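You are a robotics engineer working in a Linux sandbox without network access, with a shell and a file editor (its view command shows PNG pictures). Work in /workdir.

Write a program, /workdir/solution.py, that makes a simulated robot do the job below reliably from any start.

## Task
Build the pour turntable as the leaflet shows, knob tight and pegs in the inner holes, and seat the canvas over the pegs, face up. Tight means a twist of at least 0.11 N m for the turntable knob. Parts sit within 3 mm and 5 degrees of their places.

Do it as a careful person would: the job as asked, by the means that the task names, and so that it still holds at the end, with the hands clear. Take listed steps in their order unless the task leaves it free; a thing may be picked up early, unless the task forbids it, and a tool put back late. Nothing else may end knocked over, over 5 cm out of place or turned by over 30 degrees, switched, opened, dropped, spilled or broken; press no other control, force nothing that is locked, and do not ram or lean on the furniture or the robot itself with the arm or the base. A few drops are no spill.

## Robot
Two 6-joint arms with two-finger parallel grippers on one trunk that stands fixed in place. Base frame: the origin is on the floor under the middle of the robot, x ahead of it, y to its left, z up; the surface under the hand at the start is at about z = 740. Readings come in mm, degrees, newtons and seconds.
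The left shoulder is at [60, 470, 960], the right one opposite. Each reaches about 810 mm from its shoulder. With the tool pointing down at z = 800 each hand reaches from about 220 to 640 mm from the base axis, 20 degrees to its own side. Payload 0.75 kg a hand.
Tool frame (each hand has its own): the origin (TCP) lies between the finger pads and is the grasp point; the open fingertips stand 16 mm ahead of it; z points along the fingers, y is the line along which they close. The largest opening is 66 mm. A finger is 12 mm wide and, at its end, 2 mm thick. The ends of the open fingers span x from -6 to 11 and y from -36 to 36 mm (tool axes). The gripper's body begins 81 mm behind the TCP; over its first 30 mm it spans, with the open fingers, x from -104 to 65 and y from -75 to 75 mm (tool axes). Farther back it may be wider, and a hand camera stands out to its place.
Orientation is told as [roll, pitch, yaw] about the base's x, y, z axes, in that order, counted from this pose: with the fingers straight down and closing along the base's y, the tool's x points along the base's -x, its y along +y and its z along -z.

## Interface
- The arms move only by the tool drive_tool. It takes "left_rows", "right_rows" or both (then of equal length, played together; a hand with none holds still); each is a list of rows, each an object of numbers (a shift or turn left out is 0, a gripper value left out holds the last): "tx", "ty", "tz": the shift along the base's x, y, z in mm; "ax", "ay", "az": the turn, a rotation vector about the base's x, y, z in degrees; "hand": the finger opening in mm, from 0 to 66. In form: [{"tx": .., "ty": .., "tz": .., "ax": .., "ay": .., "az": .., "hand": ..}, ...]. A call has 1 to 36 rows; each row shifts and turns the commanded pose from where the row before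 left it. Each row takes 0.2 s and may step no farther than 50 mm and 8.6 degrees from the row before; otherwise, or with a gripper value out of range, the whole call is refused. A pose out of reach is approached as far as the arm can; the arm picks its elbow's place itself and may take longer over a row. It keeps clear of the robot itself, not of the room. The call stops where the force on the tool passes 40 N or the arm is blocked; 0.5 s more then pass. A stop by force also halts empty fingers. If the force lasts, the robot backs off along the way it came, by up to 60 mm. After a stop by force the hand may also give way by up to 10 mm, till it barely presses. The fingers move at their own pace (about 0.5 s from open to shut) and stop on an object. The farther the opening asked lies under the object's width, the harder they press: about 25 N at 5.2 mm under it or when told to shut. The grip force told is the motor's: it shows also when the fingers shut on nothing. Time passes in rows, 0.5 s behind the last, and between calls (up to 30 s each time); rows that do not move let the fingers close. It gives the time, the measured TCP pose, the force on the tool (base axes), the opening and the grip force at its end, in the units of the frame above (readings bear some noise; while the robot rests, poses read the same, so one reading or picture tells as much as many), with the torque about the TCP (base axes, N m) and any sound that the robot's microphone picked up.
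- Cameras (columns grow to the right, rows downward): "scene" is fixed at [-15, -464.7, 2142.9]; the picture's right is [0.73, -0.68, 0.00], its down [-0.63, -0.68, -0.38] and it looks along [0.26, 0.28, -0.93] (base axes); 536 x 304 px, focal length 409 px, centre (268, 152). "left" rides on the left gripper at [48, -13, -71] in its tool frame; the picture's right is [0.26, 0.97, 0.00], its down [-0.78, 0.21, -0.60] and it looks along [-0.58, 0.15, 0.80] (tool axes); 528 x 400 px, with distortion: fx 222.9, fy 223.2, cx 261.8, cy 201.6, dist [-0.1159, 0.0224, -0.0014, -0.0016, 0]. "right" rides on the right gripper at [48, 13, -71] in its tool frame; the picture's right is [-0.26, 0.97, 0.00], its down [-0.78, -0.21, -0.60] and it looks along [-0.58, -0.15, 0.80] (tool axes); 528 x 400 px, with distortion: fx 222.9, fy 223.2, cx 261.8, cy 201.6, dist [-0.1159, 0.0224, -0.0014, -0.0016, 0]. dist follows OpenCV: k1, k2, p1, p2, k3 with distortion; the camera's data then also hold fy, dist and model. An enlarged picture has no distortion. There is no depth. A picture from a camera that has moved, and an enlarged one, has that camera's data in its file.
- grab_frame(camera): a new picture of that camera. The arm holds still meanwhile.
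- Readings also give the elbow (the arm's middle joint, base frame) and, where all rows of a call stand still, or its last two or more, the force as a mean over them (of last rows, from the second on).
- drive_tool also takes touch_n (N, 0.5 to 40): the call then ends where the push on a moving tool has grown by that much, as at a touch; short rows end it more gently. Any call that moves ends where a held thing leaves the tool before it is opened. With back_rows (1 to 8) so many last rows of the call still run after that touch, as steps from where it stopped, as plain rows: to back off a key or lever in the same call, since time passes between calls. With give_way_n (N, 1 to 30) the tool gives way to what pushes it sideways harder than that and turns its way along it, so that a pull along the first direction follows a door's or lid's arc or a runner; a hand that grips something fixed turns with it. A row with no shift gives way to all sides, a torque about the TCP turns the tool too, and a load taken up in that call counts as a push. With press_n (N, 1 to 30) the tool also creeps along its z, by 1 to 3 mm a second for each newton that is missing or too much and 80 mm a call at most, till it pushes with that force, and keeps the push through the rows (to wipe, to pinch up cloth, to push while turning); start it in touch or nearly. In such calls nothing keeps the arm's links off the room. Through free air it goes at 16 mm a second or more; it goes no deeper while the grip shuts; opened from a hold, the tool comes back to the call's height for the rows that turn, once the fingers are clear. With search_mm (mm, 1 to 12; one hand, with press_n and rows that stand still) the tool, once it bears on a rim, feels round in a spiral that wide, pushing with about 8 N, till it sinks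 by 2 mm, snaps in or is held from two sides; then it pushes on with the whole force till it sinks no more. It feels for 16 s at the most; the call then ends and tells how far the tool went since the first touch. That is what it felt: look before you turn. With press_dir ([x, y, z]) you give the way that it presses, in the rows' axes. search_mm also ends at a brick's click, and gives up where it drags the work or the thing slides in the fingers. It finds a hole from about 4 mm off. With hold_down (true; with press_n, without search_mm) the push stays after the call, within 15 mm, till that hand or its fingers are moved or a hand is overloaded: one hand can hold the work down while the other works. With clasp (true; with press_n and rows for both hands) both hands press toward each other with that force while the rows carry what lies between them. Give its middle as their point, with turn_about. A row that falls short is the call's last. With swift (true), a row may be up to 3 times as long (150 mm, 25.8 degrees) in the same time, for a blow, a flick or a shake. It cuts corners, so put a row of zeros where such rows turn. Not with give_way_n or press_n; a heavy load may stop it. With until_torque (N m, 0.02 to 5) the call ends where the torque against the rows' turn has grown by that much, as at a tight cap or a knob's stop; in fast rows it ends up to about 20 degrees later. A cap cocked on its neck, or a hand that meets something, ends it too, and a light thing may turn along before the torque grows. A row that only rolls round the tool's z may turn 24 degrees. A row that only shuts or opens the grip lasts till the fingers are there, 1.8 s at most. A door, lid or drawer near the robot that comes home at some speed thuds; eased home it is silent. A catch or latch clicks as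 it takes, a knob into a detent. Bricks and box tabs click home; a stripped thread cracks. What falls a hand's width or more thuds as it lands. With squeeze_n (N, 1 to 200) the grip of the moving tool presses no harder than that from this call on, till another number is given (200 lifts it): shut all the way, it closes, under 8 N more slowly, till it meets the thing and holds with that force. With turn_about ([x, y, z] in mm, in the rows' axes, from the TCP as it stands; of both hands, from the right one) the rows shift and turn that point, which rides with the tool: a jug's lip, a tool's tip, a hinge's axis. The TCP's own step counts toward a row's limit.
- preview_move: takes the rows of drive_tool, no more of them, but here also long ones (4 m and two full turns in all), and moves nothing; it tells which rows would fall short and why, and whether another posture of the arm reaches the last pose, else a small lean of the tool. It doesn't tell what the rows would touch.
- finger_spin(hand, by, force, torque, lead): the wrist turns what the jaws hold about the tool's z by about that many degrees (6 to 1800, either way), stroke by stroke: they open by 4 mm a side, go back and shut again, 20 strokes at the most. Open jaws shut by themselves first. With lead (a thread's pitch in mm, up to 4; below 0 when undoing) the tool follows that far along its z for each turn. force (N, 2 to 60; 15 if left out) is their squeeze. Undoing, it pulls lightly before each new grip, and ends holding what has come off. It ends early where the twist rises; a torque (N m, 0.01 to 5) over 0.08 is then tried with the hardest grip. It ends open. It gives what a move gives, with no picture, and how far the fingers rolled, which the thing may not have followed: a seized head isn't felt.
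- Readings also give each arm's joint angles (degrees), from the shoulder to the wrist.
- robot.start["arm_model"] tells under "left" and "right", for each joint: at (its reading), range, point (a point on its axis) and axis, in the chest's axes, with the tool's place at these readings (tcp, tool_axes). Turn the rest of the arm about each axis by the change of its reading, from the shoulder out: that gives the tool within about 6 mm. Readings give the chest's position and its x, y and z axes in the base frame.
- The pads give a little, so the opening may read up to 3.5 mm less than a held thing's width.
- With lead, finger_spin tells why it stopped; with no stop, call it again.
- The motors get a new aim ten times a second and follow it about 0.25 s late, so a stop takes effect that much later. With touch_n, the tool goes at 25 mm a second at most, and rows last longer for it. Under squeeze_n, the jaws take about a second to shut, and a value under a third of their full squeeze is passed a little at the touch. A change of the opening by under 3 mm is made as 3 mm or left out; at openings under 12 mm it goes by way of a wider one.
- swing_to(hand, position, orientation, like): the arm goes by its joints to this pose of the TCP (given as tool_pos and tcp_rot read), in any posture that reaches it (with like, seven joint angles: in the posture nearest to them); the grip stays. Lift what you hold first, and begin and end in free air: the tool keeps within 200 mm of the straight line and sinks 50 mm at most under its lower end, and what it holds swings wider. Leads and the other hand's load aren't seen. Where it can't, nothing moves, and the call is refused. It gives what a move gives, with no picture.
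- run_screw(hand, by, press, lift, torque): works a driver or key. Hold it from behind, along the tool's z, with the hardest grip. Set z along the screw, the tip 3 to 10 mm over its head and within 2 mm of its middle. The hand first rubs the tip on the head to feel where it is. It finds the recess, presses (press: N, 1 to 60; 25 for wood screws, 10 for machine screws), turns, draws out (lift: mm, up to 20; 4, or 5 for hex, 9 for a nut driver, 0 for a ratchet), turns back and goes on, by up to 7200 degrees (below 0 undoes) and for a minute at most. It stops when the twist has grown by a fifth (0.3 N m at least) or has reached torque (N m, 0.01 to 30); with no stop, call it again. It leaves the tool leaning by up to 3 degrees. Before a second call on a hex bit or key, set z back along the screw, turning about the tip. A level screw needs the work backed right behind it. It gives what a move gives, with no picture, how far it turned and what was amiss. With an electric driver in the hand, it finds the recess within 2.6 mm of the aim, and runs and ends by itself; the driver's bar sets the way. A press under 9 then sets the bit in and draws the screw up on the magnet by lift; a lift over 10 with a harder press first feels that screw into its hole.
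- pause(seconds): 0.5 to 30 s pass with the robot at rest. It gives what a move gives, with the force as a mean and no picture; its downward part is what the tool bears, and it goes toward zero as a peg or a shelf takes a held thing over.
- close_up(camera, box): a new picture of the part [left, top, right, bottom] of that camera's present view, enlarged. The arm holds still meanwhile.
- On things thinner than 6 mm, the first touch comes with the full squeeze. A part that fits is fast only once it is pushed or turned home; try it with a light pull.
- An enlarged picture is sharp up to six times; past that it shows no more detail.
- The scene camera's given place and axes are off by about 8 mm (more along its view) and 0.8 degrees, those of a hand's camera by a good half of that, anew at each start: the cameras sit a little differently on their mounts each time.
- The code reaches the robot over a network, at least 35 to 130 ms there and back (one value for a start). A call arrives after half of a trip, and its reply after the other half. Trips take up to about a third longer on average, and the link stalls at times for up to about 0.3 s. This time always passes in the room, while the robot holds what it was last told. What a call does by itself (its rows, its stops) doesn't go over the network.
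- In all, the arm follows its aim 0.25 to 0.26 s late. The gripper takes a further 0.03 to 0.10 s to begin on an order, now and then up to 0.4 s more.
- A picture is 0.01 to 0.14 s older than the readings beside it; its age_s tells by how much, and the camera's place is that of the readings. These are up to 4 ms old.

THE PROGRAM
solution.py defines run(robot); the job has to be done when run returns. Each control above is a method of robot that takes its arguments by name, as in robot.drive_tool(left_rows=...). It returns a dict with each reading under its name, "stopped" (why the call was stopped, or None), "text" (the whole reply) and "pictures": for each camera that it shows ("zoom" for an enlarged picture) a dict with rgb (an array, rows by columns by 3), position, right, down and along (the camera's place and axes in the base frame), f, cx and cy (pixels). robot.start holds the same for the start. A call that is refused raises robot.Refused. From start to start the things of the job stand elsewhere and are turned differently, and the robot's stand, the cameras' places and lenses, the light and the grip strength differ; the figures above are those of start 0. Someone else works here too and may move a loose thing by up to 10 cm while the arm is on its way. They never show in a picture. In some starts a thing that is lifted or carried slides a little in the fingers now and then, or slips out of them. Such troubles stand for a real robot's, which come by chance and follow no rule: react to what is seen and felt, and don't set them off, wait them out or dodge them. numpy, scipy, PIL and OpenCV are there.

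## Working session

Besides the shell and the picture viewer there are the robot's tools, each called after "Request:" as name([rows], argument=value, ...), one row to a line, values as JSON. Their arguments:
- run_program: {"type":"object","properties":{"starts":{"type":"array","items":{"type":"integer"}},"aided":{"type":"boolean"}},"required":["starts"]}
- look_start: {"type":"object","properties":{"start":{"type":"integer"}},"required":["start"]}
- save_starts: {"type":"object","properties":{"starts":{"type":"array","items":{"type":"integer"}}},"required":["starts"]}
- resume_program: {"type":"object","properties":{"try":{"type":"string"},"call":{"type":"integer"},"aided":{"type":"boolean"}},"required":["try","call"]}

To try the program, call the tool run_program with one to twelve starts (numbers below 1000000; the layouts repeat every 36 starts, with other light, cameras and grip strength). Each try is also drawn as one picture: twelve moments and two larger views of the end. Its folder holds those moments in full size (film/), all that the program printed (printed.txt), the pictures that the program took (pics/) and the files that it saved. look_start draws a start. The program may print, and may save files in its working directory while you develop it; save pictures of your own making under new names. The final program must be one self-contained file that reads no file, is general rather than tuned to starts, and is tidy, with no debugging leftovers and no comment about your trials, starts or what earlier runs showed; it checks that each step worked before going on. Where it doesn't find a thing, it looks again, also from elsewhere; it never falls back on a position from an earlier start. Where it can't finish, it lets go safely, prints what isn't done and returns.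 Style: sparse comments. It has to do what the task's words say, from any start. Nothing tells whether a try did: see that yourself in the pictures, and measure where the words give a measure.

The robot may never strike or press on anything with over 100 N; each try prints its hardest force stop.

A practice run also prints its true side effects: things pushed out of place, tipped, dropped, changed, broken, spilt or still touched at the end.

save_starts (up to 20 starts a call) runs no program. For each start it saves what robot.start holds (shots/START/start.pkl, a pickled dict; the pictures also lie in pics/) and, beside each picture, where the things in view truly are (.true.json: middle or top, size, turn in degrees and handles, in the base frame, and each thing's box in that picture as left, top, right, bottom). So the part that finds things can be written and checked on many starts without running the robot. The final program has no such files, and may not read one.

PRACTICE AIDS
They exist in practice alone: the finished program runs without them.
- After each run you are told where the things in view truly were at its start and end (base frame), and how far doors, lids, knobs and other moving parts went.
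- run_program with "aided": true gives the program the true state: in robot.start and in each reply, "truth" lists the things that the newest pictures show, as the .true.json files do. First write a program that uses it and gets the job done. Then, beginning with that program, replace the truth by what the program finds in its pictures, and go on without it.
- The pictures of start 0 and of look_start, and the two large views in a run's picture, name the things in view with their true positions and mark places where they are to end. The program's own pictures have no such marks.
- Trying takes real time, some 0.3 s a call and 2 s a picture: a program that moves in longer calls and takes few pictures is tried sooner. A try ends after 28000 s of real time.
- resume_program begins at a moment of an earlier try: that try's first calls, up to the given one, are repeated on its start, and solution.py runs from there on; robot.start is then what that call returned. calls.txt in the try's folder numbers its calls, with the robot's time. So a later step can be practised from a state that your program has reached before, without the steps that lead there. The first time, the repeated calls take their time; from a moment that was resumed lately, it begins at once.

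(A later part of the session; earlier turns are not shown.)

```bash
cd /workdir && cat src/g_worker.py src/e_world.py
```

```text
# ---------------------------------------------------------------- looking and moving about

Sight = collections.namedtuple('Sight', 'pose share q seen info')
LOOSE = ('hub', 'blue arm', 'silver arm', 'collar', 'knob', 'bearing', 'peg')


def facing(yaw, lean=0.0, cant=0.0):
    """A tool's axes: yaw about the upright, cant about the level line ahead, lean about the line of closing."""
    return turn((0, 0, yaw)) @ turn((cant, 0, 0)) @ turn((0, lean, 0)) @ DOWN


def is_lying(T):
    return tilt_of(T) > 60 * DEG


def top_toward(T):
    return np.arctan2(T[1, 2], T[0, 2])


def laid(thing, xy, yaw):
    """The pose of a thing on its side, its middle at xy and its top toward yaw."""
    _, radius, height = thing.shape.high
    return shift(*xy, TABLE + radius) @ spin(z=yaw) @ spin(y=np.pi / 2) @ spin(z=np.pi / 2) @ shift(z=-height / 2)


class Worker:
    def __init__(self, robot):
        self.robot = robot
        self.arms = self.left, self.right = Arm(robot, 'left'), Arm(robot, 'right')
        self.scene = SceneCamera(robot.start['pictures']['scene'])
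        self.world = World([self.left, self.right, self.scene])
        self.part = {kind: Thing(kind) for kind in SHAPES if kind != 'peg'}
        self.pegs = [Thing('peg') for _ in range(4)]
        self.world.things = list(self.part.values()) + self.pegs
        self.part['platform'].rest(shift(z=TABLE))
        self.margin = {arm: 55.0 for arm in self.arms}
        self.table_top, self.duds = None, []

    def room(self, arm, T, bodies, far, width=None, load=None):
        """The least distance from the hand and its load to the table and the bodies."""
        points, room = arm.cloud(width, load)
        P = apply(T, points)
        return min(clearances(bodies, P, room, far).min(), (P[:, 2] - room).min() - TABLE)

    def go(self, arm, T=None, q=None, width=None):
        """Move through free air, over whatever is in the way."""
        other = self.arms[arm is self.left]
        if q is None:
            q = arm.joints(T)
        if q is not arm.park and not other.stays:
            self.go_park(other)
        start, margin, bodies = arm.want, self.margin[arm], self.world.bodies()
        wide = max(arm.width, width or 0)
        room = lambda q: self.room(arm, arm.tool(q), bodies, margin, wide, arm.load)
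        ends = [(arm.tool(end)[:3, 3], room(end) - 4) for end in (start, q)]

        def raised(q, z):
            T = arm.tool(q)
            return q if T[2, 3] > z - 10 else arm.joints(arm.within_reach(shift(z=z - T[2, 3]) @ T))

        best = (np.inf, None)
        for z in (0, 830, 870, 910, 960, 1030, 1100):
            stops = [start, raised(start, z), raised(q, z), q]
            if z and not all(abs(stop[4]) > 8 * DEG and arm.can_take(stop) for stop in stops[1:]):
                continue
            lack = 0.0
            for a, b in zip(stops, stops[1:]):
                for t in np.linspace(0, 1, int(np.abs(b - a) @ (500, 500, 300, 200, 200, 130) / 30) + 2)[1:]:
                    posture = a + (b - a) * t
                    p = arm.tool(posture)[:3, 3]
                    lack = max(lack, min(margin, *(c + 0.15 * norm(p - e) for e, c in ends)) - room(posture))
                    if lack > best[0]:
                        break
            best = min(best, (lack, [b for a, b in zip(stops, stops[1:]) if b is not a]), key=lambda way: way[0])
            if lack <= 0:
                break
        if best[0] > margin - 6:
            raise Trouble(f'the {arm.name} hand has no clear way')
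        if not arm.glide(best[1], hand=width):
            self.check_grip(arm)
            raise Trouble(f'the {arm.name} hand was stopped: {arm.stopped}')
        if arm.adrift and room(q) > 12:
            with contextlib.suppress(self.robot.Refused):
                arm.swing(q)

    def go_park(self, arm):
        if norm(arm.want - arm.park) > 0.01:
            self.go(arm, q=arm.park)

    def check_grip(self, arm):
        if arm.held and (arm.width < arm.grip - 4 or 'left the tool' in str(arm.stopped)):
            thing, arm.held = arm.held, None
            thing.rest(self.resting(thing, thing.pose))
            raise Trouble(f'the {thing.kind} slipped out of the fingers')

    def hider(self, arm, q, thing):
        """A test of which points, in the camera's frame, lie behind the fingers or other things."""
        C, tool = arm.camera(q), arm.tool(q)
        others = [(tool, finger_shape(round(arm.width)), 1.5)]
        for other in self.world.things:
            if other.known and other is not thing:
                T = tool @ other.local if other.holder is arm else other.pose
                way, to = unit(thing.pose[:3, 3] - C[:3, 3]), T[:3, 3] - C[:3, 3]
                if norm(np.cross(way, to)) < other.shape.radius + thing.shape.radius + 30:
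                    others.append((T, other.shape, 0.7))
        others = [(inv(T) @ C, shape, grow) for T, shape, grow in others]
        return lambda P: np.any([shape.hides(M[:3, 3], apply(M, P), grow) for M, shape, grow in others], axis=0)

    def see(self, arm, thing, sigma, guesses=None, focus=None, enough=0.64):
        """Take a picture and fit the thing in it, near its supposed pose or one of the guesses."""
        guesses = guesses or [(thing.pose, sigma)]
        T, held = guesses[0][0], thing.holder is arm

        def cov_at(T, sigma):
            cov = turned_cov(T[:3, :3], sigma)
            if held:
                return turned_cov(thing.local[:3, :3], sigma)
            if thing.mark and thing.mark.views:
                cov += turned_cov(T[:3, :3], np.sqrt(np.diag(thing.mark.cov)[3:].max()) * np.array([0, 0, 0, 1, 1, 0]))
            return cov + self.world.doubt(arm, arm.q, T)

        points = np.vstack([apply(T, thing.shape.P if focus is None else focus) for T, _ in guesses])
        picture, q = arm.snap(points, 2.5 * np.sqrt(np.diag(cov_at(*guesses[0]))[3:].max()) + 3)
        if picture is None:
            return None
        C, hidden, best = arm.camera() if held else arm.camera(q), self.hider(arm, q, thing), None
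        for T, sigma in guesses:
            fit = locate(picture, thing.shape, inv(C) @ T, cov_at(T, sigma), hidden)
            if fit:
                on_edge = is_lying(T) and thing.kind != 'peg' and not held and not (thing.checked and is_lying(thing.pose))
                fit.share += -0.1 if on_edge else 0.09 * (thing.kind == 'knob')  # the knob's fluted rim never fits closely
                fit.share -= max(60 - fit.count, 0) / 100 * (thing.mark is not None and not thing.checked and len(guesses) > 1)
                if best is None or fit.share > best.share + 0.02:
                    best = fit
            if best and best.share > 0.8:
                break
        if best is None or best.share < enough:
            return None
        if not held and is_lying(C @ best.pose) and thing.kind in ('peg', 'knob'):  # its two ends look much alike
            ends = (best.pose, best.pose @ shift(z=thing.shape.high[2] + 0.4) @ spin(x=np.pi))
            fits = [locate(picture, thing.shape, T, np.diag(spread(1.5, 1.5, 1.5, 1.5) ** 2), hidden) for T in ends]
            if all(fits) and fits[1].share > fits[0].share:
                best = fits[1]
        ray = np.r_[0, 0, 0, inv(best.pose)[:3, 3]] * (0.002 + 0.2 / thing.shape.radius)
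        noise = np.diag(spread(0.2, 0.2, 0.3, 0.3) ** 2) + np.outer(ray, ray)
        info = np.linalg.solve(np.eye(6) + best.info @ noise, best.info)
        return Sight(C @ best.pose, best.share, q, best.pose, info)

    def learn(self, arm, thing, sight, anew=False):
        """Add a view of a thing on the table to all others."""
        doubt = np.diag(self.world.doubt(arm, sight.q, thing.pose) + thing.mark.cov)[3:].max()
        off = gap(thing.pose, sight.pose)
        if anew or norm(off[:3]) > 5 * DEG or norm(off[3:]) > 3 + 3 * np.sqrt(doubt) or thing.kind == 'peg':
            thing.rest(self.resting(thing, sight.pose), spread(0.2, 60, 60, 0.4))
        self.world.add_view(thing.mark, arm, sight.q, sight.seen, sight.info)
        self.world.adjust()
        thing.checked = True

    @staticmethod
    def resting(thing, T):
        """The pose made level and set down on what bears it."""
        if is_lying(T):
            return laid(thing, apply(T, (0, 0, thing.shape.high[2] / 2))[:2], top_toward(T))
        heights = {'peg': (0, 5), 'canvas': (CANVAS_REST,)}.get(thing.kind, (0,))
        return shift(*T[:2, 3], TABLE + min(heights, key=lambda z: abs(T[2, 3] - TABLE - z))) @ spin(z=yaw_of(T))

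    def see_fingers(self, arm, enough):
        """Fit the fingers' edges, which tells where the camera sits on the hand."""
        shape = finger_edges(arm.width)
        picture, q = arm.snap(apply(arm.pose, shape.P), 12)
        T = arm.pose
        J = World.slopes(arm, arm.q, T)[:, -6:]
        fit = locate(picture, shape, inv(arm.camera()) @ T, J @ np.diag(arm.sigma[-6:] ** 2) @ J.T,
                     lambda P: np.zeros(len(P), bool))
        if fit and fit.share > enough:
            noise = np.diag(spread(1, 1, 0.2, 0.4) ** 2)
            self.world.finger_views.append((arm, fit.pose, np.linalg.solve(np.eye(6) + fit.info @ noise, fit.info)))
            self.world.adjust()

    def shows(self, arm, q, thing, focus=None):
        """The share of a thing's edges that the camera would see from a posture."""
        into = inv(arm.camera(q)) @ thing.pose
        P = apply(into, thing.shape.seen_from(inv(into)[:3, 3])[0][::4] if focus is None else focus)
        return np.mean(~self.hider(arm, q, thing)(P) & (np.abs(P[:, :2]) < P[:, 2:] * (1.1, 0.85)).all(1))

    def viewpoints(self, arm, thing, distance, focus=None, slant=32):
        """Postures, with their costs, from which the camera sees the thing well."""
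        bodies, found = self.world.bodies(), []
        for yaw, lean, off in itertools.product(range(0, 360, 30), (-30, -15, 0, 18), (28, 44, 60)):
            R, sight = facing(yaw * DEG, lean * DEG), np.array([-np.sin(off * DEG), 0.1 * arm.side, np.cos(off * DEG)])
            T = pose(R, thing.middle - R @ (distance * unit(sight) + arm.mount[:3, 3]))
            q = arm.joints(T)
            cost = arm.strain(q) + ((np.arccos(-(R @ unit(sight))[2]) / DEG - slant) / 16) ** 2
            if cost < 6 and self.room(arm, T, bodies, self.margin[arm] + 1, load=arm.load) >= self.margin[arm]:
                found.append((cost + 8 * (1 - self.shows(arm, q, thing, focus)), q))
        return found

    def go_view(self, arm, thing, distance, near=None, unlike=(), **aim):
        """Go to a viewpoint near a posture and away from those that are given. False if there is none."""
        near = arm.want if near is None else near
        if not arm.held and arm.width < OPEN - 3:
            arm.fingers(OPEN)
        for distance in (distance, distance * 1.3, distance * 1.7):
            views = [(cost + 0.8 * norm(q - near) + sum(6 * np.exp(-2 * norm(q - old)) for old in unlike), q)
                     for cost, q in self.viewpoints(arm, thing, distance, **aim)]
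            if views:
                self.go(arm, q=min(views, key=lambda view: view[0])[1])
                return True
        return False

    def calibrate(self, arm, visits):
        """Look at things from several sides, and at the fingers, until the arm's errors are known."""
        good, tried = 0, []
        for thing, distance in visits * 2:
            if good >= len(visits):
                break
            views = self.viewpoints(arm, thing, distance)
            if not views:
                continue
            apart = lambda q: min([norm((q - old) * (1, 1, 1, 2, 2, 1)) for old in tried] + [2.0])
            q = min(views, key=lambda view: view[0] - 2.5 * apart(view[1]))[1]
            self.go(arm, q=q, width=OPEN)
            tried.append(q)
            sight = self.see(arm, thing, spread(0.3, 3 if thing.kind == 'canvas' else 0.1, 2, 0.5))
            if sight:
                self.learn(arm, thing, sight)
                good += 1
            if sum(view[0] is arm for view in self.world.finger_views) < 2:
                arm.fingers((56, 44)[len(tried) % 2])
                self.see_fingers(arm, 0.95 - 0.05 * len(tried))
            if not sight:
                thing.forget()
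                self.search([thing])
        if good < 3 or not any(view[0] is arm for view in self.world.finger_views):
            raise Trouble(f'the {arm.name} hand camera could not be calibrated')
        self.margin[arm] = 20.0

    def scene_pictures(self):
        data = self.robot.start['pictures']['scene']
        full = np.array(data['rgb'].shape[1::-1], float)
        C = apply(inv(self.scene.camera()), [(x, y, TABLE) for x in range(170, 801, 20) for y in range(-700, 581, 20)])
        uv = C[:, :2] / C[:, 2:] * data['f'] + (data['cx'], data['cy'])
        uv = uv[((uv > 0) & (uv < full)).all(1)]
        size = full * min(data['f'] / C[:, 2].mean() / 0.62, 1)
        low, high = uv.min(0), uv.max(0)
        for corner in itertools.product(*map(np.linspace, low, high - size, np.ceil((high - low) / size / 0.97).astype(int))):
            corner = np.clip(corner, 0, full - size)
            if ((uv > corner) & (uv < corner + size)).all(1).any():
                yield Picture(self.robot.close_up(camera='scene', box=np.r_[corner, corner + size].tolist())['pictures']['zoom'])

    def read_map(self, eye, q, pictures):
        """Place the loose things, and any that are missing, where the pictures show them."""
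        camera = eye.camera(q)
        table = TableMap(pictures, camera)
        if eye is self.scene:
            self.table_top = table.seen

        def enter(thing, T):
            still_there = thing.mark is not None and norm(thing.middle[:2] - T[:2, 3]) < 9
            if not thing.known or eye is self.scene and not (still_there and thing.checked):
                thing.rest(T)
                ray = unit(inv(T @ shift(z=LOOKS.get(thing.kind, (0,))[-1] / 2))[:3, :3] @ (T[:3, 3] - camera[:3, 3]))
                info = np.zeros((6, 6))
                info[3:, 3:] = (np.eye(3) - np.outer(ray, ray)) / (2.0 if thing.kind in LOOSE + ('base',) else 5.0) ** 2
                self.world.add_view(thing.mark, eye, q, inv(camera) @ T, info)

        leaflet = self.part['leaflet']
        if leaflet.known:
            table.blank(leaflet.shape, leaflet.pose, 8, False)
        if self.part['hub'].holder is self.part['base']:
            table.masks['blue'] += table.masks['orange']
        for kind in LOOKS:
            if kind == 'hub':
                if not leaflet.known and (T := table.leaflet()) is not None:
                    enter(leaflet, T)
                    table.blank(leaflet.shape, leaflet.pose, 8, False)
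                for thing in self.world.things:
                    if thing.holder is not None and thing.known:
                        table.blank(thing.shape, thing.pose, 6)
            if kind == 'collar':
                table.blank_clutter()
            if kind != 'peg':
                thing = self.part[kind]
                if thing.holder is None and (T := table.take(kind)) is not None:
                    enter(thing, T)
        pegs = [peg for peg in self.pegs if peg.holder is None]
        spots = [T for T in (table.take('peg') for _ in range(len(pegs) + len(self.duds))) if T is not None]
        spots = [T for T in spots if all(norm(T[:2, 3] - dud) > 12 for dud in self.duds)][:len(pegs)]
        distance = lambda peg, T: norm(peg.middle[:2] - T[:2, 3]) if peg.known else 25 if eye is not self.scene else 500
        while spots:
            peg, k = min(itertools.product(pegs, range(len(spots))), key=lambda pair: distance(pair[0], spots[pair[1]]))
            enter(peg, spots.pop(k))
            pegs.remove(peg)
        self.world.adjust()
        self.place_battens()

    def place_battens(self):
        canvas = self.part['canvas']
        if canvas.mark and not self.part['battens'].checked:
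            self.part['battens'].rest(shift(*canvas.pose[:2, 3], TABLE))

    def survey(self):
        for arm in self.arms:
            self.go_park(arm)
        self.read_map(self.scene, None, list(self.scene_pictures()))

    def search(self, missing, by_hand=False):
        """Look for things with the scene camera, then with the hands from several places."""
        if not by_hand:
            self.survey()
        for arm, waist, out in ((self.right, 60, 0), (self.left, -55, 0), (self.right, 5, 0), (self.left, -10, 0),
                                (self.right, 35, 20), (self.left, -35, 20)):
            if all(thing.known for thing in missing):
                return
            if not arm.held:
                self.go(arm, q=np.array([waist, 10 + out, 80 - out, 0, 105, 0]) * DEG, width=OPEN)
                picture, q = arm.snap(np.array([(u, v, TABLE) for u in range(150, 800, 50) for v in range(-700, 600, 50)]), 0)
                self.read_map(arm, q, [picture])
        for thing in missing:
            if not thing.known:
                raise Trouble(f'the {thing.kind} is nowhere to be seen')

    def guesses(self, thing, wide):
        """Poses that a thing on the table may have, with their spreads."""
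        T, xy, bar = thing.pose, thing.middle[:2], 'arm' in thing.kind
        yaw = 3 if bar or is_lying(T) or thing.kind in ('hub', 'canvas') else 0.1
        found = [(T, spread(0.5, yaw, wide, 0.6))]
        if thing.checked and wide < 5:
            return found
        if thing.kind == 'hub':
            return [(T @ spin(z=a * DEG), spread(0.5, 12, wide, 0.6)) for a in (0, 30, 60)]
        if thing.kind == 'peg':
            found = [(shift(*xy, TABLE + 2.5), spread(1, 0.1, wide, 2.5))]
        elif is_lying(T):
            found.append((shift(*xy, TABLE) @ spin(z=yaw_of(T)), found[0][1]))
        if thing.kind in LOOSE:
            yaws = yaw_of(T) / DEG + np.array([90, 270]) if bar else np.arange(0, 360, 30)
            found += [(laid(thing, xy, a * DEG), spread(1, 3 if bar else 12, wide + 2, 0.6)) for a in yaws]
        return found

    def inspect(self, thing):
        """Make sure where a thing on the table is, and its near neighbours; look for it if it is not there."""
        tried = []
        for attempt in range(6):
            if not thing.known:
                self.search([thing], by_hand=attempt > 3)
            distance = {'base': 210, 'canvas': 260, 'hub': 190}.get(thing.kind, 200 if 'arm' in thing.kind else 160)
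            arms = sorted(self.arms, key=lambda arm: norm(thing.middle - arm.shoulder) + 60 * arm.side)
            arm = next((arm for arm in arms if not arm.held and self.go_view(arm, thing, distance, unlike=tried)), None)
            if arm:
                tried.append(arm.want)
                sight = self.see(arm, thing, None, self.guesses(thing, 6))
                if sight:
                    self.learn(arm, thing, sight, anew=thing.checked)
                    for other in self.world.standing([thing]):
                        if (other.kind in LOOSE and other.mark and not other.checked
                                and other.shape.solids and norm(apply(other.pose, other.shape.cloud) - thing.middle).min() < 75):
                            if sight := self.see(arm, other, None, self.guesses(other, 4)):
                                self.learn(arm, other, sight)
                    return
            if thing.checked or attempt % 2:
                if thing.kind == 'peg' and not thing.checked and attempt > 1:
                    self.duds.append(thing.middle[:2])
                thing.forget()
        raise Trouble(f'the {thing.kind} could not be made out')


# ---------------------------------------------------------------- what is known of the room

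def spread(tilt, yaw, across, height):
    """Standard deviations about and along the room's axes, from degrees and mm."""
    return np.array([tilt * DEG, tilt * DEG, yaw * DEG, across, across, height])


def turned_cov(R, sigma):
    """Covariance, in the axes R, of standard deviations that are given in the outer axes."""
    A = np.kron(np.eye(2), R.T)
    return A @ np.diag(np.square(sigma)) @ A.T


class Mark:
    """A thing's pose on the table for as long as it stays put, with every view of it."""

    def __init__(self, T, sigma):
        self.pose, self.first, self.cov = T, T, turned_cov(T[:3, :3], sigma)
        self.prior = np.linalg.inv(self.cov)
        self.views = []


class Thing:
    def __init__(self, kind):
        self.kind, self.shape, self.grip = kind, SHAPES[kind], GRIPS.get(kind)
        self.mark = self.holder = self.local = None
        self.checked = self.doubtful = False
        self.bad_holds = []

    @property
    def known(self):
        return self.holder.known if isinstance(self.holder, Thing) else bool(self.mark or self.holder)

    @property
    def pose(self):
        return self.mark.pose if self.holder is None else self.holder.pose @ self.local

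    @property
    def middle(self):
        return apply(self.pose, (0, 0, min(self.shape.high[2] / 2, 35)))

    def rides_on(self, other):
        return self.holder is other or isinstance(self.holder, Thing) and self.holder.rides_on(other)

    def rest(self, T, sigma=spread(0.2, 60, 60, 0.4)):
        self.mark, self.holder, self.checked = Mark(T, sigma), None, False

    def fix(self, holder, local):
        self.mark, self.holder, self.local = None, holder, local

    def forget(self):
        self.mark, self.holder, self.checked = None, None, False


class SceneCamera:
    name, sigma = 'scene', np.array([0.8 * DEG] * 3 + [8, 8, 14])

    def __init__(self, data):
        self.told = axes_pose(data['right'], data['down'], data['along'], data['position'])
        self.errors = np.zeros(6)

    def camera(self, q=None):
        return self.told @ step(self.errors)

    def twists(self, q):
        return frame_twists(self.camera())


def frame_twists(T):
    """The turn, and the shift at the room's origin, for each of a frame's six ways to move."""
    R = T[:3, :3].T
    return np.block([[R, np.cross(T[:3, 3], R)], [0 * R, R]])


class World:
    """The things' poses, and the errors of the arms and cameras, fitted to all views together."""

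    def __init__(self, eyes):
        self.eyes, self.things, self.marks, self.finger_views = eyes, [], [], []
        ends = np.cumsum([len(eye.sigma) for eye in eyes])
        self.columns = {eye: np.arange(end - len(eye.sigma), end) for eye, end in zip(eyes, ends)}
        self.sigma = np.concatenate([eye.sigma for eye in eyes])
        self.cov = np.diag(self.sigma ** 2)

    @staticmethod
    def slopes(eye, q, T):
        """How a pose T, as the eye sees it, changes with the eye's errors."""
        twists, R = eye.twists(q), T[:3, :3]
        return -np.c_[twists[:, :3] @ R, (np.cross(twists[:, :3], T[:3, 3]) + twists[:, 3:]) @ R].T

    def doubt(self, eye, q, T):
        J, k = self.slopes(eye, q, T), self.columns[eye]
        return J @ self.cov[np.ix_(k, k)] @ J.T

    def add_view(self, mark, eye, q, seen, info):
        if mark not in self.marks:
            self.marks.append(mark)
        mark.views.append((eye, q, seen, info))

    def adjust(self, rounds=3):
        n = len(self.sigma)
        for _ in range(rounds):
            H, g = np.zeros((n + 6 * len(self.marks),) * 2), np.zeros(n + 6 * len(self.marks))

            def add(k, J, miss, info):
                info = info / (1 + miss @ info @ miss / 25)
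                H[np.ix_(k, k)] += J.T @ info @ J
                g[k] += J.T @ info @ miss

            H[:n, :n] = np.diag(self.sigma ** -2)
            g[:n] = np.concatenate([eye.errors for eye in self.eyes]) / self.sigma ** 2
            for arm, seen, info in self.finger_views:
                T = arm.pose
                add(self.columns[arm][-6:], self.slopes(arm, arm.q, T)[:, -6:], gap(seen, inv(arm.camera()) @ T), info)
            for i, mark in enumerate(self.marks):
                k = n + 6 * i + np.arange(6)
                H[np.ix_(k, k)] += mark.prior
                g[k] += mark.prior @ gap(mark.first, mark.pose)
                for eye, q, seen, info in mark.views:
                    add(np.r_[self.columns[eye], k], np.c_[self.slopes(eye, q, mark.pose), np.eye(6)],
                        gap(seen, inv(eye.camera(q)) @ mark.pose), info)
            cov = np.linalg.inv(H)
            x = -cov @ g
            for eye in self.eyes:
                eye.errors = eye.errors + x[self.columns[eye]]
            for i, mark in enumerate(self.marks):
                k = slice(n + 6 * i, n + 6 * i + 6)
                mark.pose, mark.cov = mark.pose @ step(x[k]), cov[k, k]
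        self.cov = cov[:n, :n]

    def standing(self, skip=()):
        return [thing for thing in self.things if thing.known and thing not in skip and not isinstance(thing.holder, Arm)]

    def bodies(self, skip=()):
        """What stands in the room, ready for clearances()."""
        return [(inv(thing.pose), thing.pose[:3, 3], thing.shape) for thing in self.standing(skip)]


def clearances(bodies, points, room, far):
    """The distance from the points to each body that is nearer than far."""
    found = [far]
    low, high = points.min(0), points.max(0)
    for into, origin, shape in bodies:
        if norm(origin - np.clip(origin, low, high)) < shape.radius + far + 5:
            P = apply(into, points)
            near = ((P > shape.low - far - 5) & (P < shape.high + far + 5)).all(1)
            if near.any():
                found.append(min((solid.distance(P[near]) - room[near]).min() for solid in shape.solids))
    return np.minimum(found, far)
```

```bash
cd /workdir && cat src/h_handle.py
```

```text
# ---------------------------------------------------------------- taking and placing

Hold = collections.namedtuple('Hold', 'cost arm tool width opening goal')
PINCH = np.array([PAD, 0, 8])
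# The length of a push, and how far the hand falls behind when it pushes or drags.
SHOVE, FLEX = 40.0, 12.0
LEANS = (-60, -50, -42, -34, -26, -18, -9, 0, 12, 25, 40, 48)


def pinch(R, spot, floor):
    """The tool's pose with the spot deep between the pads and the fingertips no lower than the floor."""
    lowest = min((R @ (x - PAD, y, 0))[2] for x in (-0.5, 9.5) for y in (-12, 12))
    depth = np.clip((spot[2] + lowest - floor) / -R[2, 2], 1, 14)
    return pose(R, spot - R @ (PAD, 0, 16 - depth))


def stand_off(thing):
    """How far back along its axis the tool waits before it goes for the thing."""
    return 32 + (22 if is_lying(thing.pose) else thing.shape.high[2] - thing.grip[1])


def upright_grasps(thing, rough):
    """Costs, tool poses and widths for pinching a thing. Rough ones only do for shifting it about."""
    T, (height, floor, width) = thing.pose, thing.grip
    if 'arm' in thing.kind:
        places, cants = ((-30, 30, -70, 70), (0, -10, 10)) if rough else ((-30, 30), (0,))
        for x, flip, lean, cant in itertools.product(places, (0, np.pi), LEANS, cants):
            R = facing(yaw_of(T) + flip, lean * DEG, cant * DEG)
            unseen = x * np.cos(flip) > 0
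            cost = (lean / 35) ** 2 + (cant / 12) ** 2 + (abs(x) > 50) * 2 + unseen * 1.5
            yield cost, pinch(R, apply(T, (x, 0, height)), T[2, 3] + floor), width
    else:
        on_axis = thing.kind == 'knob' and not rough
        for yaw, lean in itertools.product(range(0, 360, 15), (0,) if on_axis else LEANS):
            tool = pinch(facing(yaw * DEG, lean * DEG), apply(T, (0, 0, height)), T[2, 3] + floor)
            yield (lean / 30) ** 2, tool @ shift(x=(PAD - 1.5) * on_axis), width


def lying_grasps(thing, rough):
    T, yaw, (height, _, width) = thing.pose, top_toward(thing.pose), thing.grip
    for flip, lean in itertools.product((0, np.pi), LEANS):
        across = facing(yaw + np.pi / 2 + flip, lean * DEG)
        if 'arm' in thing.kind:
            for x in (-33, 33) * rough:
                yield (lean / 25) ** 2, pinch(across, thing.middle + x * T[:3, 0] + 6 * UP, TABLE + 11), 12
            continue
        for along, cant in itertools.product((0, -9, 4) if rough and thing.kind == 'peg' else (0,), (0, -6, 6, -12, 12)):
            R, spot = facing(yaw + flip, lean * DEG, cant * DEG), apply(T, (0, 0, height + along))
            yield (lean / 60) ** 2 + abs(cant) / 6 + abs(along) / 9, pinch(R, spot, max(TABLE + 2, spot[2] - 8)), width
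        if rough:
            yield 3 + (lean / 40) ** 2, pinch(across, thing.middle, TABLE + 2), thing.shape.high[2]


class Handler(Worker):
    def effort(self, arm, T, bodies, opening, back, rise):
        """What it costs to work at a pose, which the tool nears along its axis and from above."""
        poses = [T, T @ shift(z=-back), shift(z=rise) @ T]
        cost = 0.0
        for P in poses:
            cost = max(cost, arm.strain(arm.joints(P)))
            if cost == np.inf:
                return cost
        points, room = arm.cloud(opening)
        P = np.vstack([apply(P, points) for P in poses + [T @ shift(z=-back / 2), shift(z=rise / 2) @ T]])
        gaps = clearances(bodies, P, np.tile(room, 5), 15)
        if gaps.min() < 1.5 or (apply(T, points)[:, 2] - room).min() < TABLE + 0.5:
            return np.inf
        looks_up = (T @ arm.mount)[2, 2] > 0
        return cost + (((15 - gaps) / 6) ** 2).sum() + 5 * looks_up

    @staticmethod
    def comes_free(thing, way, bodies):
        """Whether a thing can be lifted out along that way without meeting anything above it."""
        P = apply(thing.pose, thing.shape.cloud)
        gaps = [clearances(bodies, P + rise * way, np.zeros(len(P)), 12).min() for rise in (0, 15, 30, 45, 60)]
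        return min(gaps) >= min(gaps[0] - 4, 10 if way[2] == 1 else 5)

    def holds(self, thing, arms, rough=False, bodies=None):
        """The ways in which a thing can be taken from where it is, best first."""
        bodies, found = bodies or self.world.bodies([thing]), []
        lying = is_lying(thing.pose)
        if not lying and thing.holder is None and thing.kind != 'base' and not self.comes_free(thing, UP, bodies):
            return []
        for (cost, T, width), arm in itertools.product((lying_grasps if lying else upright_grasps)(thing, rough), arms):
            cost += sum(4 for old in thing.bad_holds if old.arm is arm and norm(gap(old.tool, T) * (50, 50, 50, 1, 1, 1)) < 15)
            for gap_, extra in ((9, 0), (5, 1.5)):
                opening = min(width + 2 * gap_, OPEN)
                effort = self.effort(arm, T, bodies, opening, stand_off(thing), 0 if lying else 45)
                if effort < np.inf and (not lying or self.comes_free(thing, -T[:3, 2], bodies)):
                    found.append(Hold(cost + extra + effort, arm, T, width, opening, None))
                if effort < 2 or arm.strain(arm.joints(T)) == np.inf:
                    break
        return sorted(found, key=lambda hold: hold.cost)

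    def plan(self, thing, goals, arms, rise, rough=False, limit=14):
        """The best Hold that also lets the thing be put at one of the goals, which come with their costs."""
        bodies = self.world.bodies([thing] + [other for other in self.world.things if other.rides_on(thing)])
        best = Hold(limit, *[None] * 5)
        goals = sorted(goals, key=lambda goal: goal[0])
        places = np.array([T for _, T in goals]).reshape(-1, 4, 4)
        for hold in self.holds(thing, arms, rough):
            relative = inv(thing.pose) @ hold.tool
            wrists = (places @ relative @ (0, 0, -HAND, 1))[:, :3]
            for cost, goal in itertools.compress(goals, norm(wrists - hold.arm.shoulder) < 600):
                if hold.cost + cost >= best.cost:
                    break
                cost += hold.cost + self.effort(hold.arm, goal @ relative, bodies, hold.opening, 45, rise)
                if cost < best.cost:
                    best = hold._replace(cost=cost, goal=goal)
        return best if best.arm else None

    def approach(self, thing, hold, back):
        """Stop short of a thing and look once more. Gives the tool's pose at the thing as it is then."""
        arm, start = hold.arm, thing.pose
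        self.go(arm, hold.tool @ shift(z=-back), width=OPEN)
        if thing.holder is None:
            sight = self.see(arm, thing, None, self.guesses(thing, 2))
            if sight is None:
                thing.checked = False
                raise Trouble(f'the {thing.kind} is no longer where it was')
            self.learn(arm, thing, sight, anew=True)
        return thing.pose @ inv(start) @ hold.tool

    def take(self, thing, hold):
        """Go down to a thing and shut the fingers on it."""
        arm, T = hold.arm, self.approach(thing, hold, stand_off(thing))
        arm.fingers(hold.opening)
        arm.straight(T @ shift(z=-22), 5)
        if arm.creep(T, PINCH, T[:3, 2]) > 5.5:
            arm.straight(T @ shift(z=-stand_off(thing)))
            thing.checked = False
            thing.bad_holds.append(hold)
            raise Trouble(f'the hand did not get down to the {thing.kind}')
        arm.ease()
        width = arm.fingers(0)
        local = inv(arm.pose) @ thing.pose
        local = shift(y=-apply(inv(arm.pose) @ T, PINCH)[1]) @ local
        if not -5 < width - hold.width < 2:
            self.release(arm, hold.opening, stand_off(thing))
            thing.checked = False
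            thing.bad_holds.append(hold)
            raise Trouble(f'the fingers did not get hold of the {thing.kind}')
        thing.fix(arm, local)
        arm.held, arm.grip, arm.opening, arm.source = thing, width, hold.opening, arm.pose

    def pick(self, thing, hold):
        """Take a thing and lift it clear."""
        arm = hold.arm
        self.take(thing, hold)
        near_spindle = norm(thing.pose[:2, 3] - self.part['base'].pose[:2, 3]) < 20
        rise = max(45, (TABLE + TIP_TOP + 15 - thing.pose[2, 3]) * near_spindle)
        way = -hold.tool[:3, 2] if is_lying(thing.pose) else UP
        for length, pace in ((12, 4), (rise - 12, 8)):
            arm.straight(shift(*length * way) @ arm.tool(arm.want), pace)
            self.check_grip(arm)
        self.see_held(arm)

    def see_held(self, arm):
        """Measure how the thing lies in the fingers."""
        self.check_grip(arm)
        thing, sigma = arm.held, np.array([0.7 * DEG, 2.5 * DEG, 1 * DEG, 1, 0.3, 1])
        swung = [arm.pose @ shift(*PINCH) @ spin(y=a * DEG) @ shift(*-PINCH) @ thing.local for a in (0, 12, -12, 24, -24, 36, -36)]
        sight = self.see(arm, thing, sigma, enough=0.78) or self.see(arm, thing, None, [(T, 2.5 * sigma) for T in swung])
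        if sight is None:
            raise Trouble(f'the {thing.kind} cannot be made out in the fingers')
        thing.local = inv(arm.pose) @ sight.pose

    def release(self, arm, opening, back):
        """Open the fingers and draw back along the tool's axis."""
        arm.held = None
        arm.fingers(opening)
        arm.straight(arm.tool(arm.want) @ shift(z=-back), 7)

    def sink(self, arm, goal, entry=0.0, push=4.0, enough=3.0):
        """Lower the held thing until it is borne, and rub it off any rim. Gives its height over the goal then."""
        local, point = arm.held.local, arm.held.local[:3, 3]
        for _ in range(5):
            height = arm.creep(shift(z=-3) @ goal @ inv(local), point, push=push, guided=entry + 2) - 3
            self.check_grip(arm)
            if not enough < height < entry + 4 or not arm.rub(point, (2.5, 3, 3.5, 4, 4.5, 5, 5, 5)):
                break
            goal = shift(*-arm.miss(goal @ inv(local), point)[3:5]) @ goal
            entry = min(entry, height)
        return height

    def set_down(self, arm, goal):
        """Put what the hand holds on the table."""
        thing = arm.held
        self.go(arm, shift(z=25) @ goal @ inv(thing.local))
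        with contextlib.suppress(Trouble):
            self.see_held(arm)
        if arm.held is None:
            raise Trouble(f'the {thing.kind} slipped out of the fingers')
        self.sink(arm, goal, push=2.5, enough=np.inf)
        thing.rest(self.resting(thing, thing.pose))
        self.release(arm, arm.opening, stand_off(thing))

    def free_room(self, skip, lane=None):
        """A lookup of the distance from points on the table to its edges, to all that stands on it and to a lane."""
        free = cv2.erode(self.table_top.astype(np.uint8), np.ones((9, 9)))
        cells = lambda P: np.round((np.asarray(P)[..., :2] - CORNER) / CELL).astype(np.int32)[..., ::-1]
        for thing in self.world.standing(skip):
            for solid in thing.shape.solids:
                cv2.fillConvexPoly(free, cv2.convexHull(cells(apply(thing.pose, solid.corners))), 0)
        if lane is not None:
            start, end = (tuple(cells(p).tolist()) for p in lane)
            cv2.line(free, start, end, 0, int(170 / CELL))
            cv2.circle(free, end, int(125 / CELL), 0, -1)
        room = cv2.distanceTransform(np.pad(free, 1), cv2.DIST_L2, 5)[1:-1, 1:-1] * CELL
        return lambda P: room[tuple(np.moveaxis(np.clip(cells(P)[..., ::-1], 0, np.array(MAP_SIZE) - 1), -1, 0))]

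    def free_spots(self, thing, arms, lane=None):
        """Poses on the table where the thing is in nobody's way and handy for one of the arms, with their costs."""
        base, here = self.part['base'].pose[:2, 3], thing.middle[:2]
        room, found = self.free_room([thing], lane or (base, base)), []
        lying, bar = is_lying(thing.pose), 'arm' in thing.kind
        for xy in itertools.product(range(230, 640, 22), range(-680, 560, 22)):
            reach = np.array([norm(xy - arm.shoulder[:2]) for arm in arms])
            cost = ((np.maximum(reach - 500, 0) / 60) ** 2 + (np.maximum(300 - reach, 0) / 40) ** 2).min() + norm(here - xy) / 400
            if cost > 10 or room(xy) < 25:
                continue
            for yaw in np.arange(0, 360, 30) * DEG:
                T = shift(*xy, TABLE) @ spin(z=yaw)
                gap_ = room(apply(T, thing.shape.cloud)).min() if bar else room(xy) - thing.shape.high[0]
                crowded = (max((100 if lying else 45) - gap_, 0) / (30 if lying else 15)) ** 2
                if gap_ < 14:
                    continue
                if lying and bar:  # set on an edge, it falls flat
                    found += [(cost + crowded, shift(z=7.1) @ T @ spin(x=way * 45 * DEG)) for way in (-1, 1)]
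                elif lying:
                    tools = [pose(facing(yaw + flip, 42 * DEG * np.cos(flip)), (*xy, TABLE + 15)) for flip in (0, np.pi)]
                    later = min(arm.strain(arm.joints(tool)) for arm in arms for tool in tools)
                    found += [(cost + crowded + later + 2, laid(thing, xy, yaw))] + [(cost + crowded, T)] * (thing.kind != 'peg')
                else:
                    found.append((cost + crowded, T))
        spots = []
        for cost, T in sorted(found, key=lambda spot: spot[0]):
            if len(spots) < 400 and cost < 20 and not (
                    spots and (np.abs(np.array([old for _, old in spots]) - T) < (0.3, 0.3, 0.3, 40)).all((1, 2)).any()):
                spots.append((cost, T))
        return spots

    def aside_plan(self, thing, arms, lane=None):
        return self.plan(thing, self.free_spots(thing, arms, lane), self.arms, 45, True, 30)

    def push_plan(self, thing):
        """A Hold for pushing a thing, with two fingertips, to where it can be gripped."""
        start, middle, bar = thing.pose, thing.middle, 'arm' in thing.kind
        P, bodies, others = apply(start, thing.shape.cloud), self.world.bodies(), self.world.bodies([thing])
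        width, best = min(thing.shape.high[0], 40), Hold(40, *[None] * 5)
        for heading in yaw_of(start) + (np.array([90, 270]) if bar else np.arange(0, 360, 30)) * DEG:
            way = turn((0, 0, heading))[:, 0]
            behind = np.r_[(middle - way * ((middle - P) @ way).max())[:2], TABLE + 7]
            gaps = [clearances(others, P + t * SHOVE * way, np.zeros(len(P)), 12).min() for t in (0, 0.3, 0.6, 1)]
            pushes = []
            for flip, lean, back, arm in itertools.product((0, 168, 180, 192), range(-40, 41, 8), range(11, 27, 3), self.arms):
                T = pinch(facing(heading + flip * DEG, lean * DEG), behind - back * way, TABLE + 4)
                cost = self.effort(arm, T, bodies, width, 45, 0) + self.effort(arm, shift(*SHOVE * way) @ T, others, width, 45, 0)
                pushes.append(Hold(cost + (lean / 35) ** 2 + (back / 20) ** 2, arm, T, width, width, shift(*SHOVE * way) @ start))
            push = min(pushes, key=lambda push: push.cost)
            if push.cost < best.cost and min(gaps) >= min(gaps[0], 8) and self.free_room([thing])(push.goal[:3, 3]) > 10:
                moved = Thing(thing.kind)
                moved.rest(push.goal)
                cost = push.cost + min((hold.cost for hold in self.holds(moved, self.arms, True, others)), default=25)
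                best = min(best, push._replace(cost=cost), key=lambda push: push.cost)
        return best if best.arm else None

    def push(self, thing, hold):
        arm, start = hold.arm, thing.pose
        T = self.approach(thing, hold, 45)
        way = hold.goal[:3, 3] - start[:3, 3]
        arm.fingers(hold.opening)
        if arm.creep(T, PINCH, T[:3, 2]) < 3:
            arm.straight(shift(*way + FLEX * unit(way)) @ arm.tool(arm.want), 4)
            thing.rest(shift(*way) @ thing.pose)
            arm.straight(shift(*-FLEX * unit(way)) @ arm.tool(arm.want))
        arm.straight(arm.tool(arm.want) @ shift(z=-45))
        thing.checked = False

    def move_aside(self, thing, arms, lane=None):
        """Bring a thing to a free spot that is handy for one of the arms, or at least out of a tight corner."""
        if not thing.checked:
            self.inspect(thing)
        if hold := self.aside_plan(thing, arms, lane):
            self.pick(thing, hold)
            self.set_down(hold.arm, hold.goal)
        elif hold := self.push_plan(thing):
            self.push(thing, hold)
        else:
            thing.forget()
            raise Trouble(f'the {thing.kind} cannot be reached')
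```

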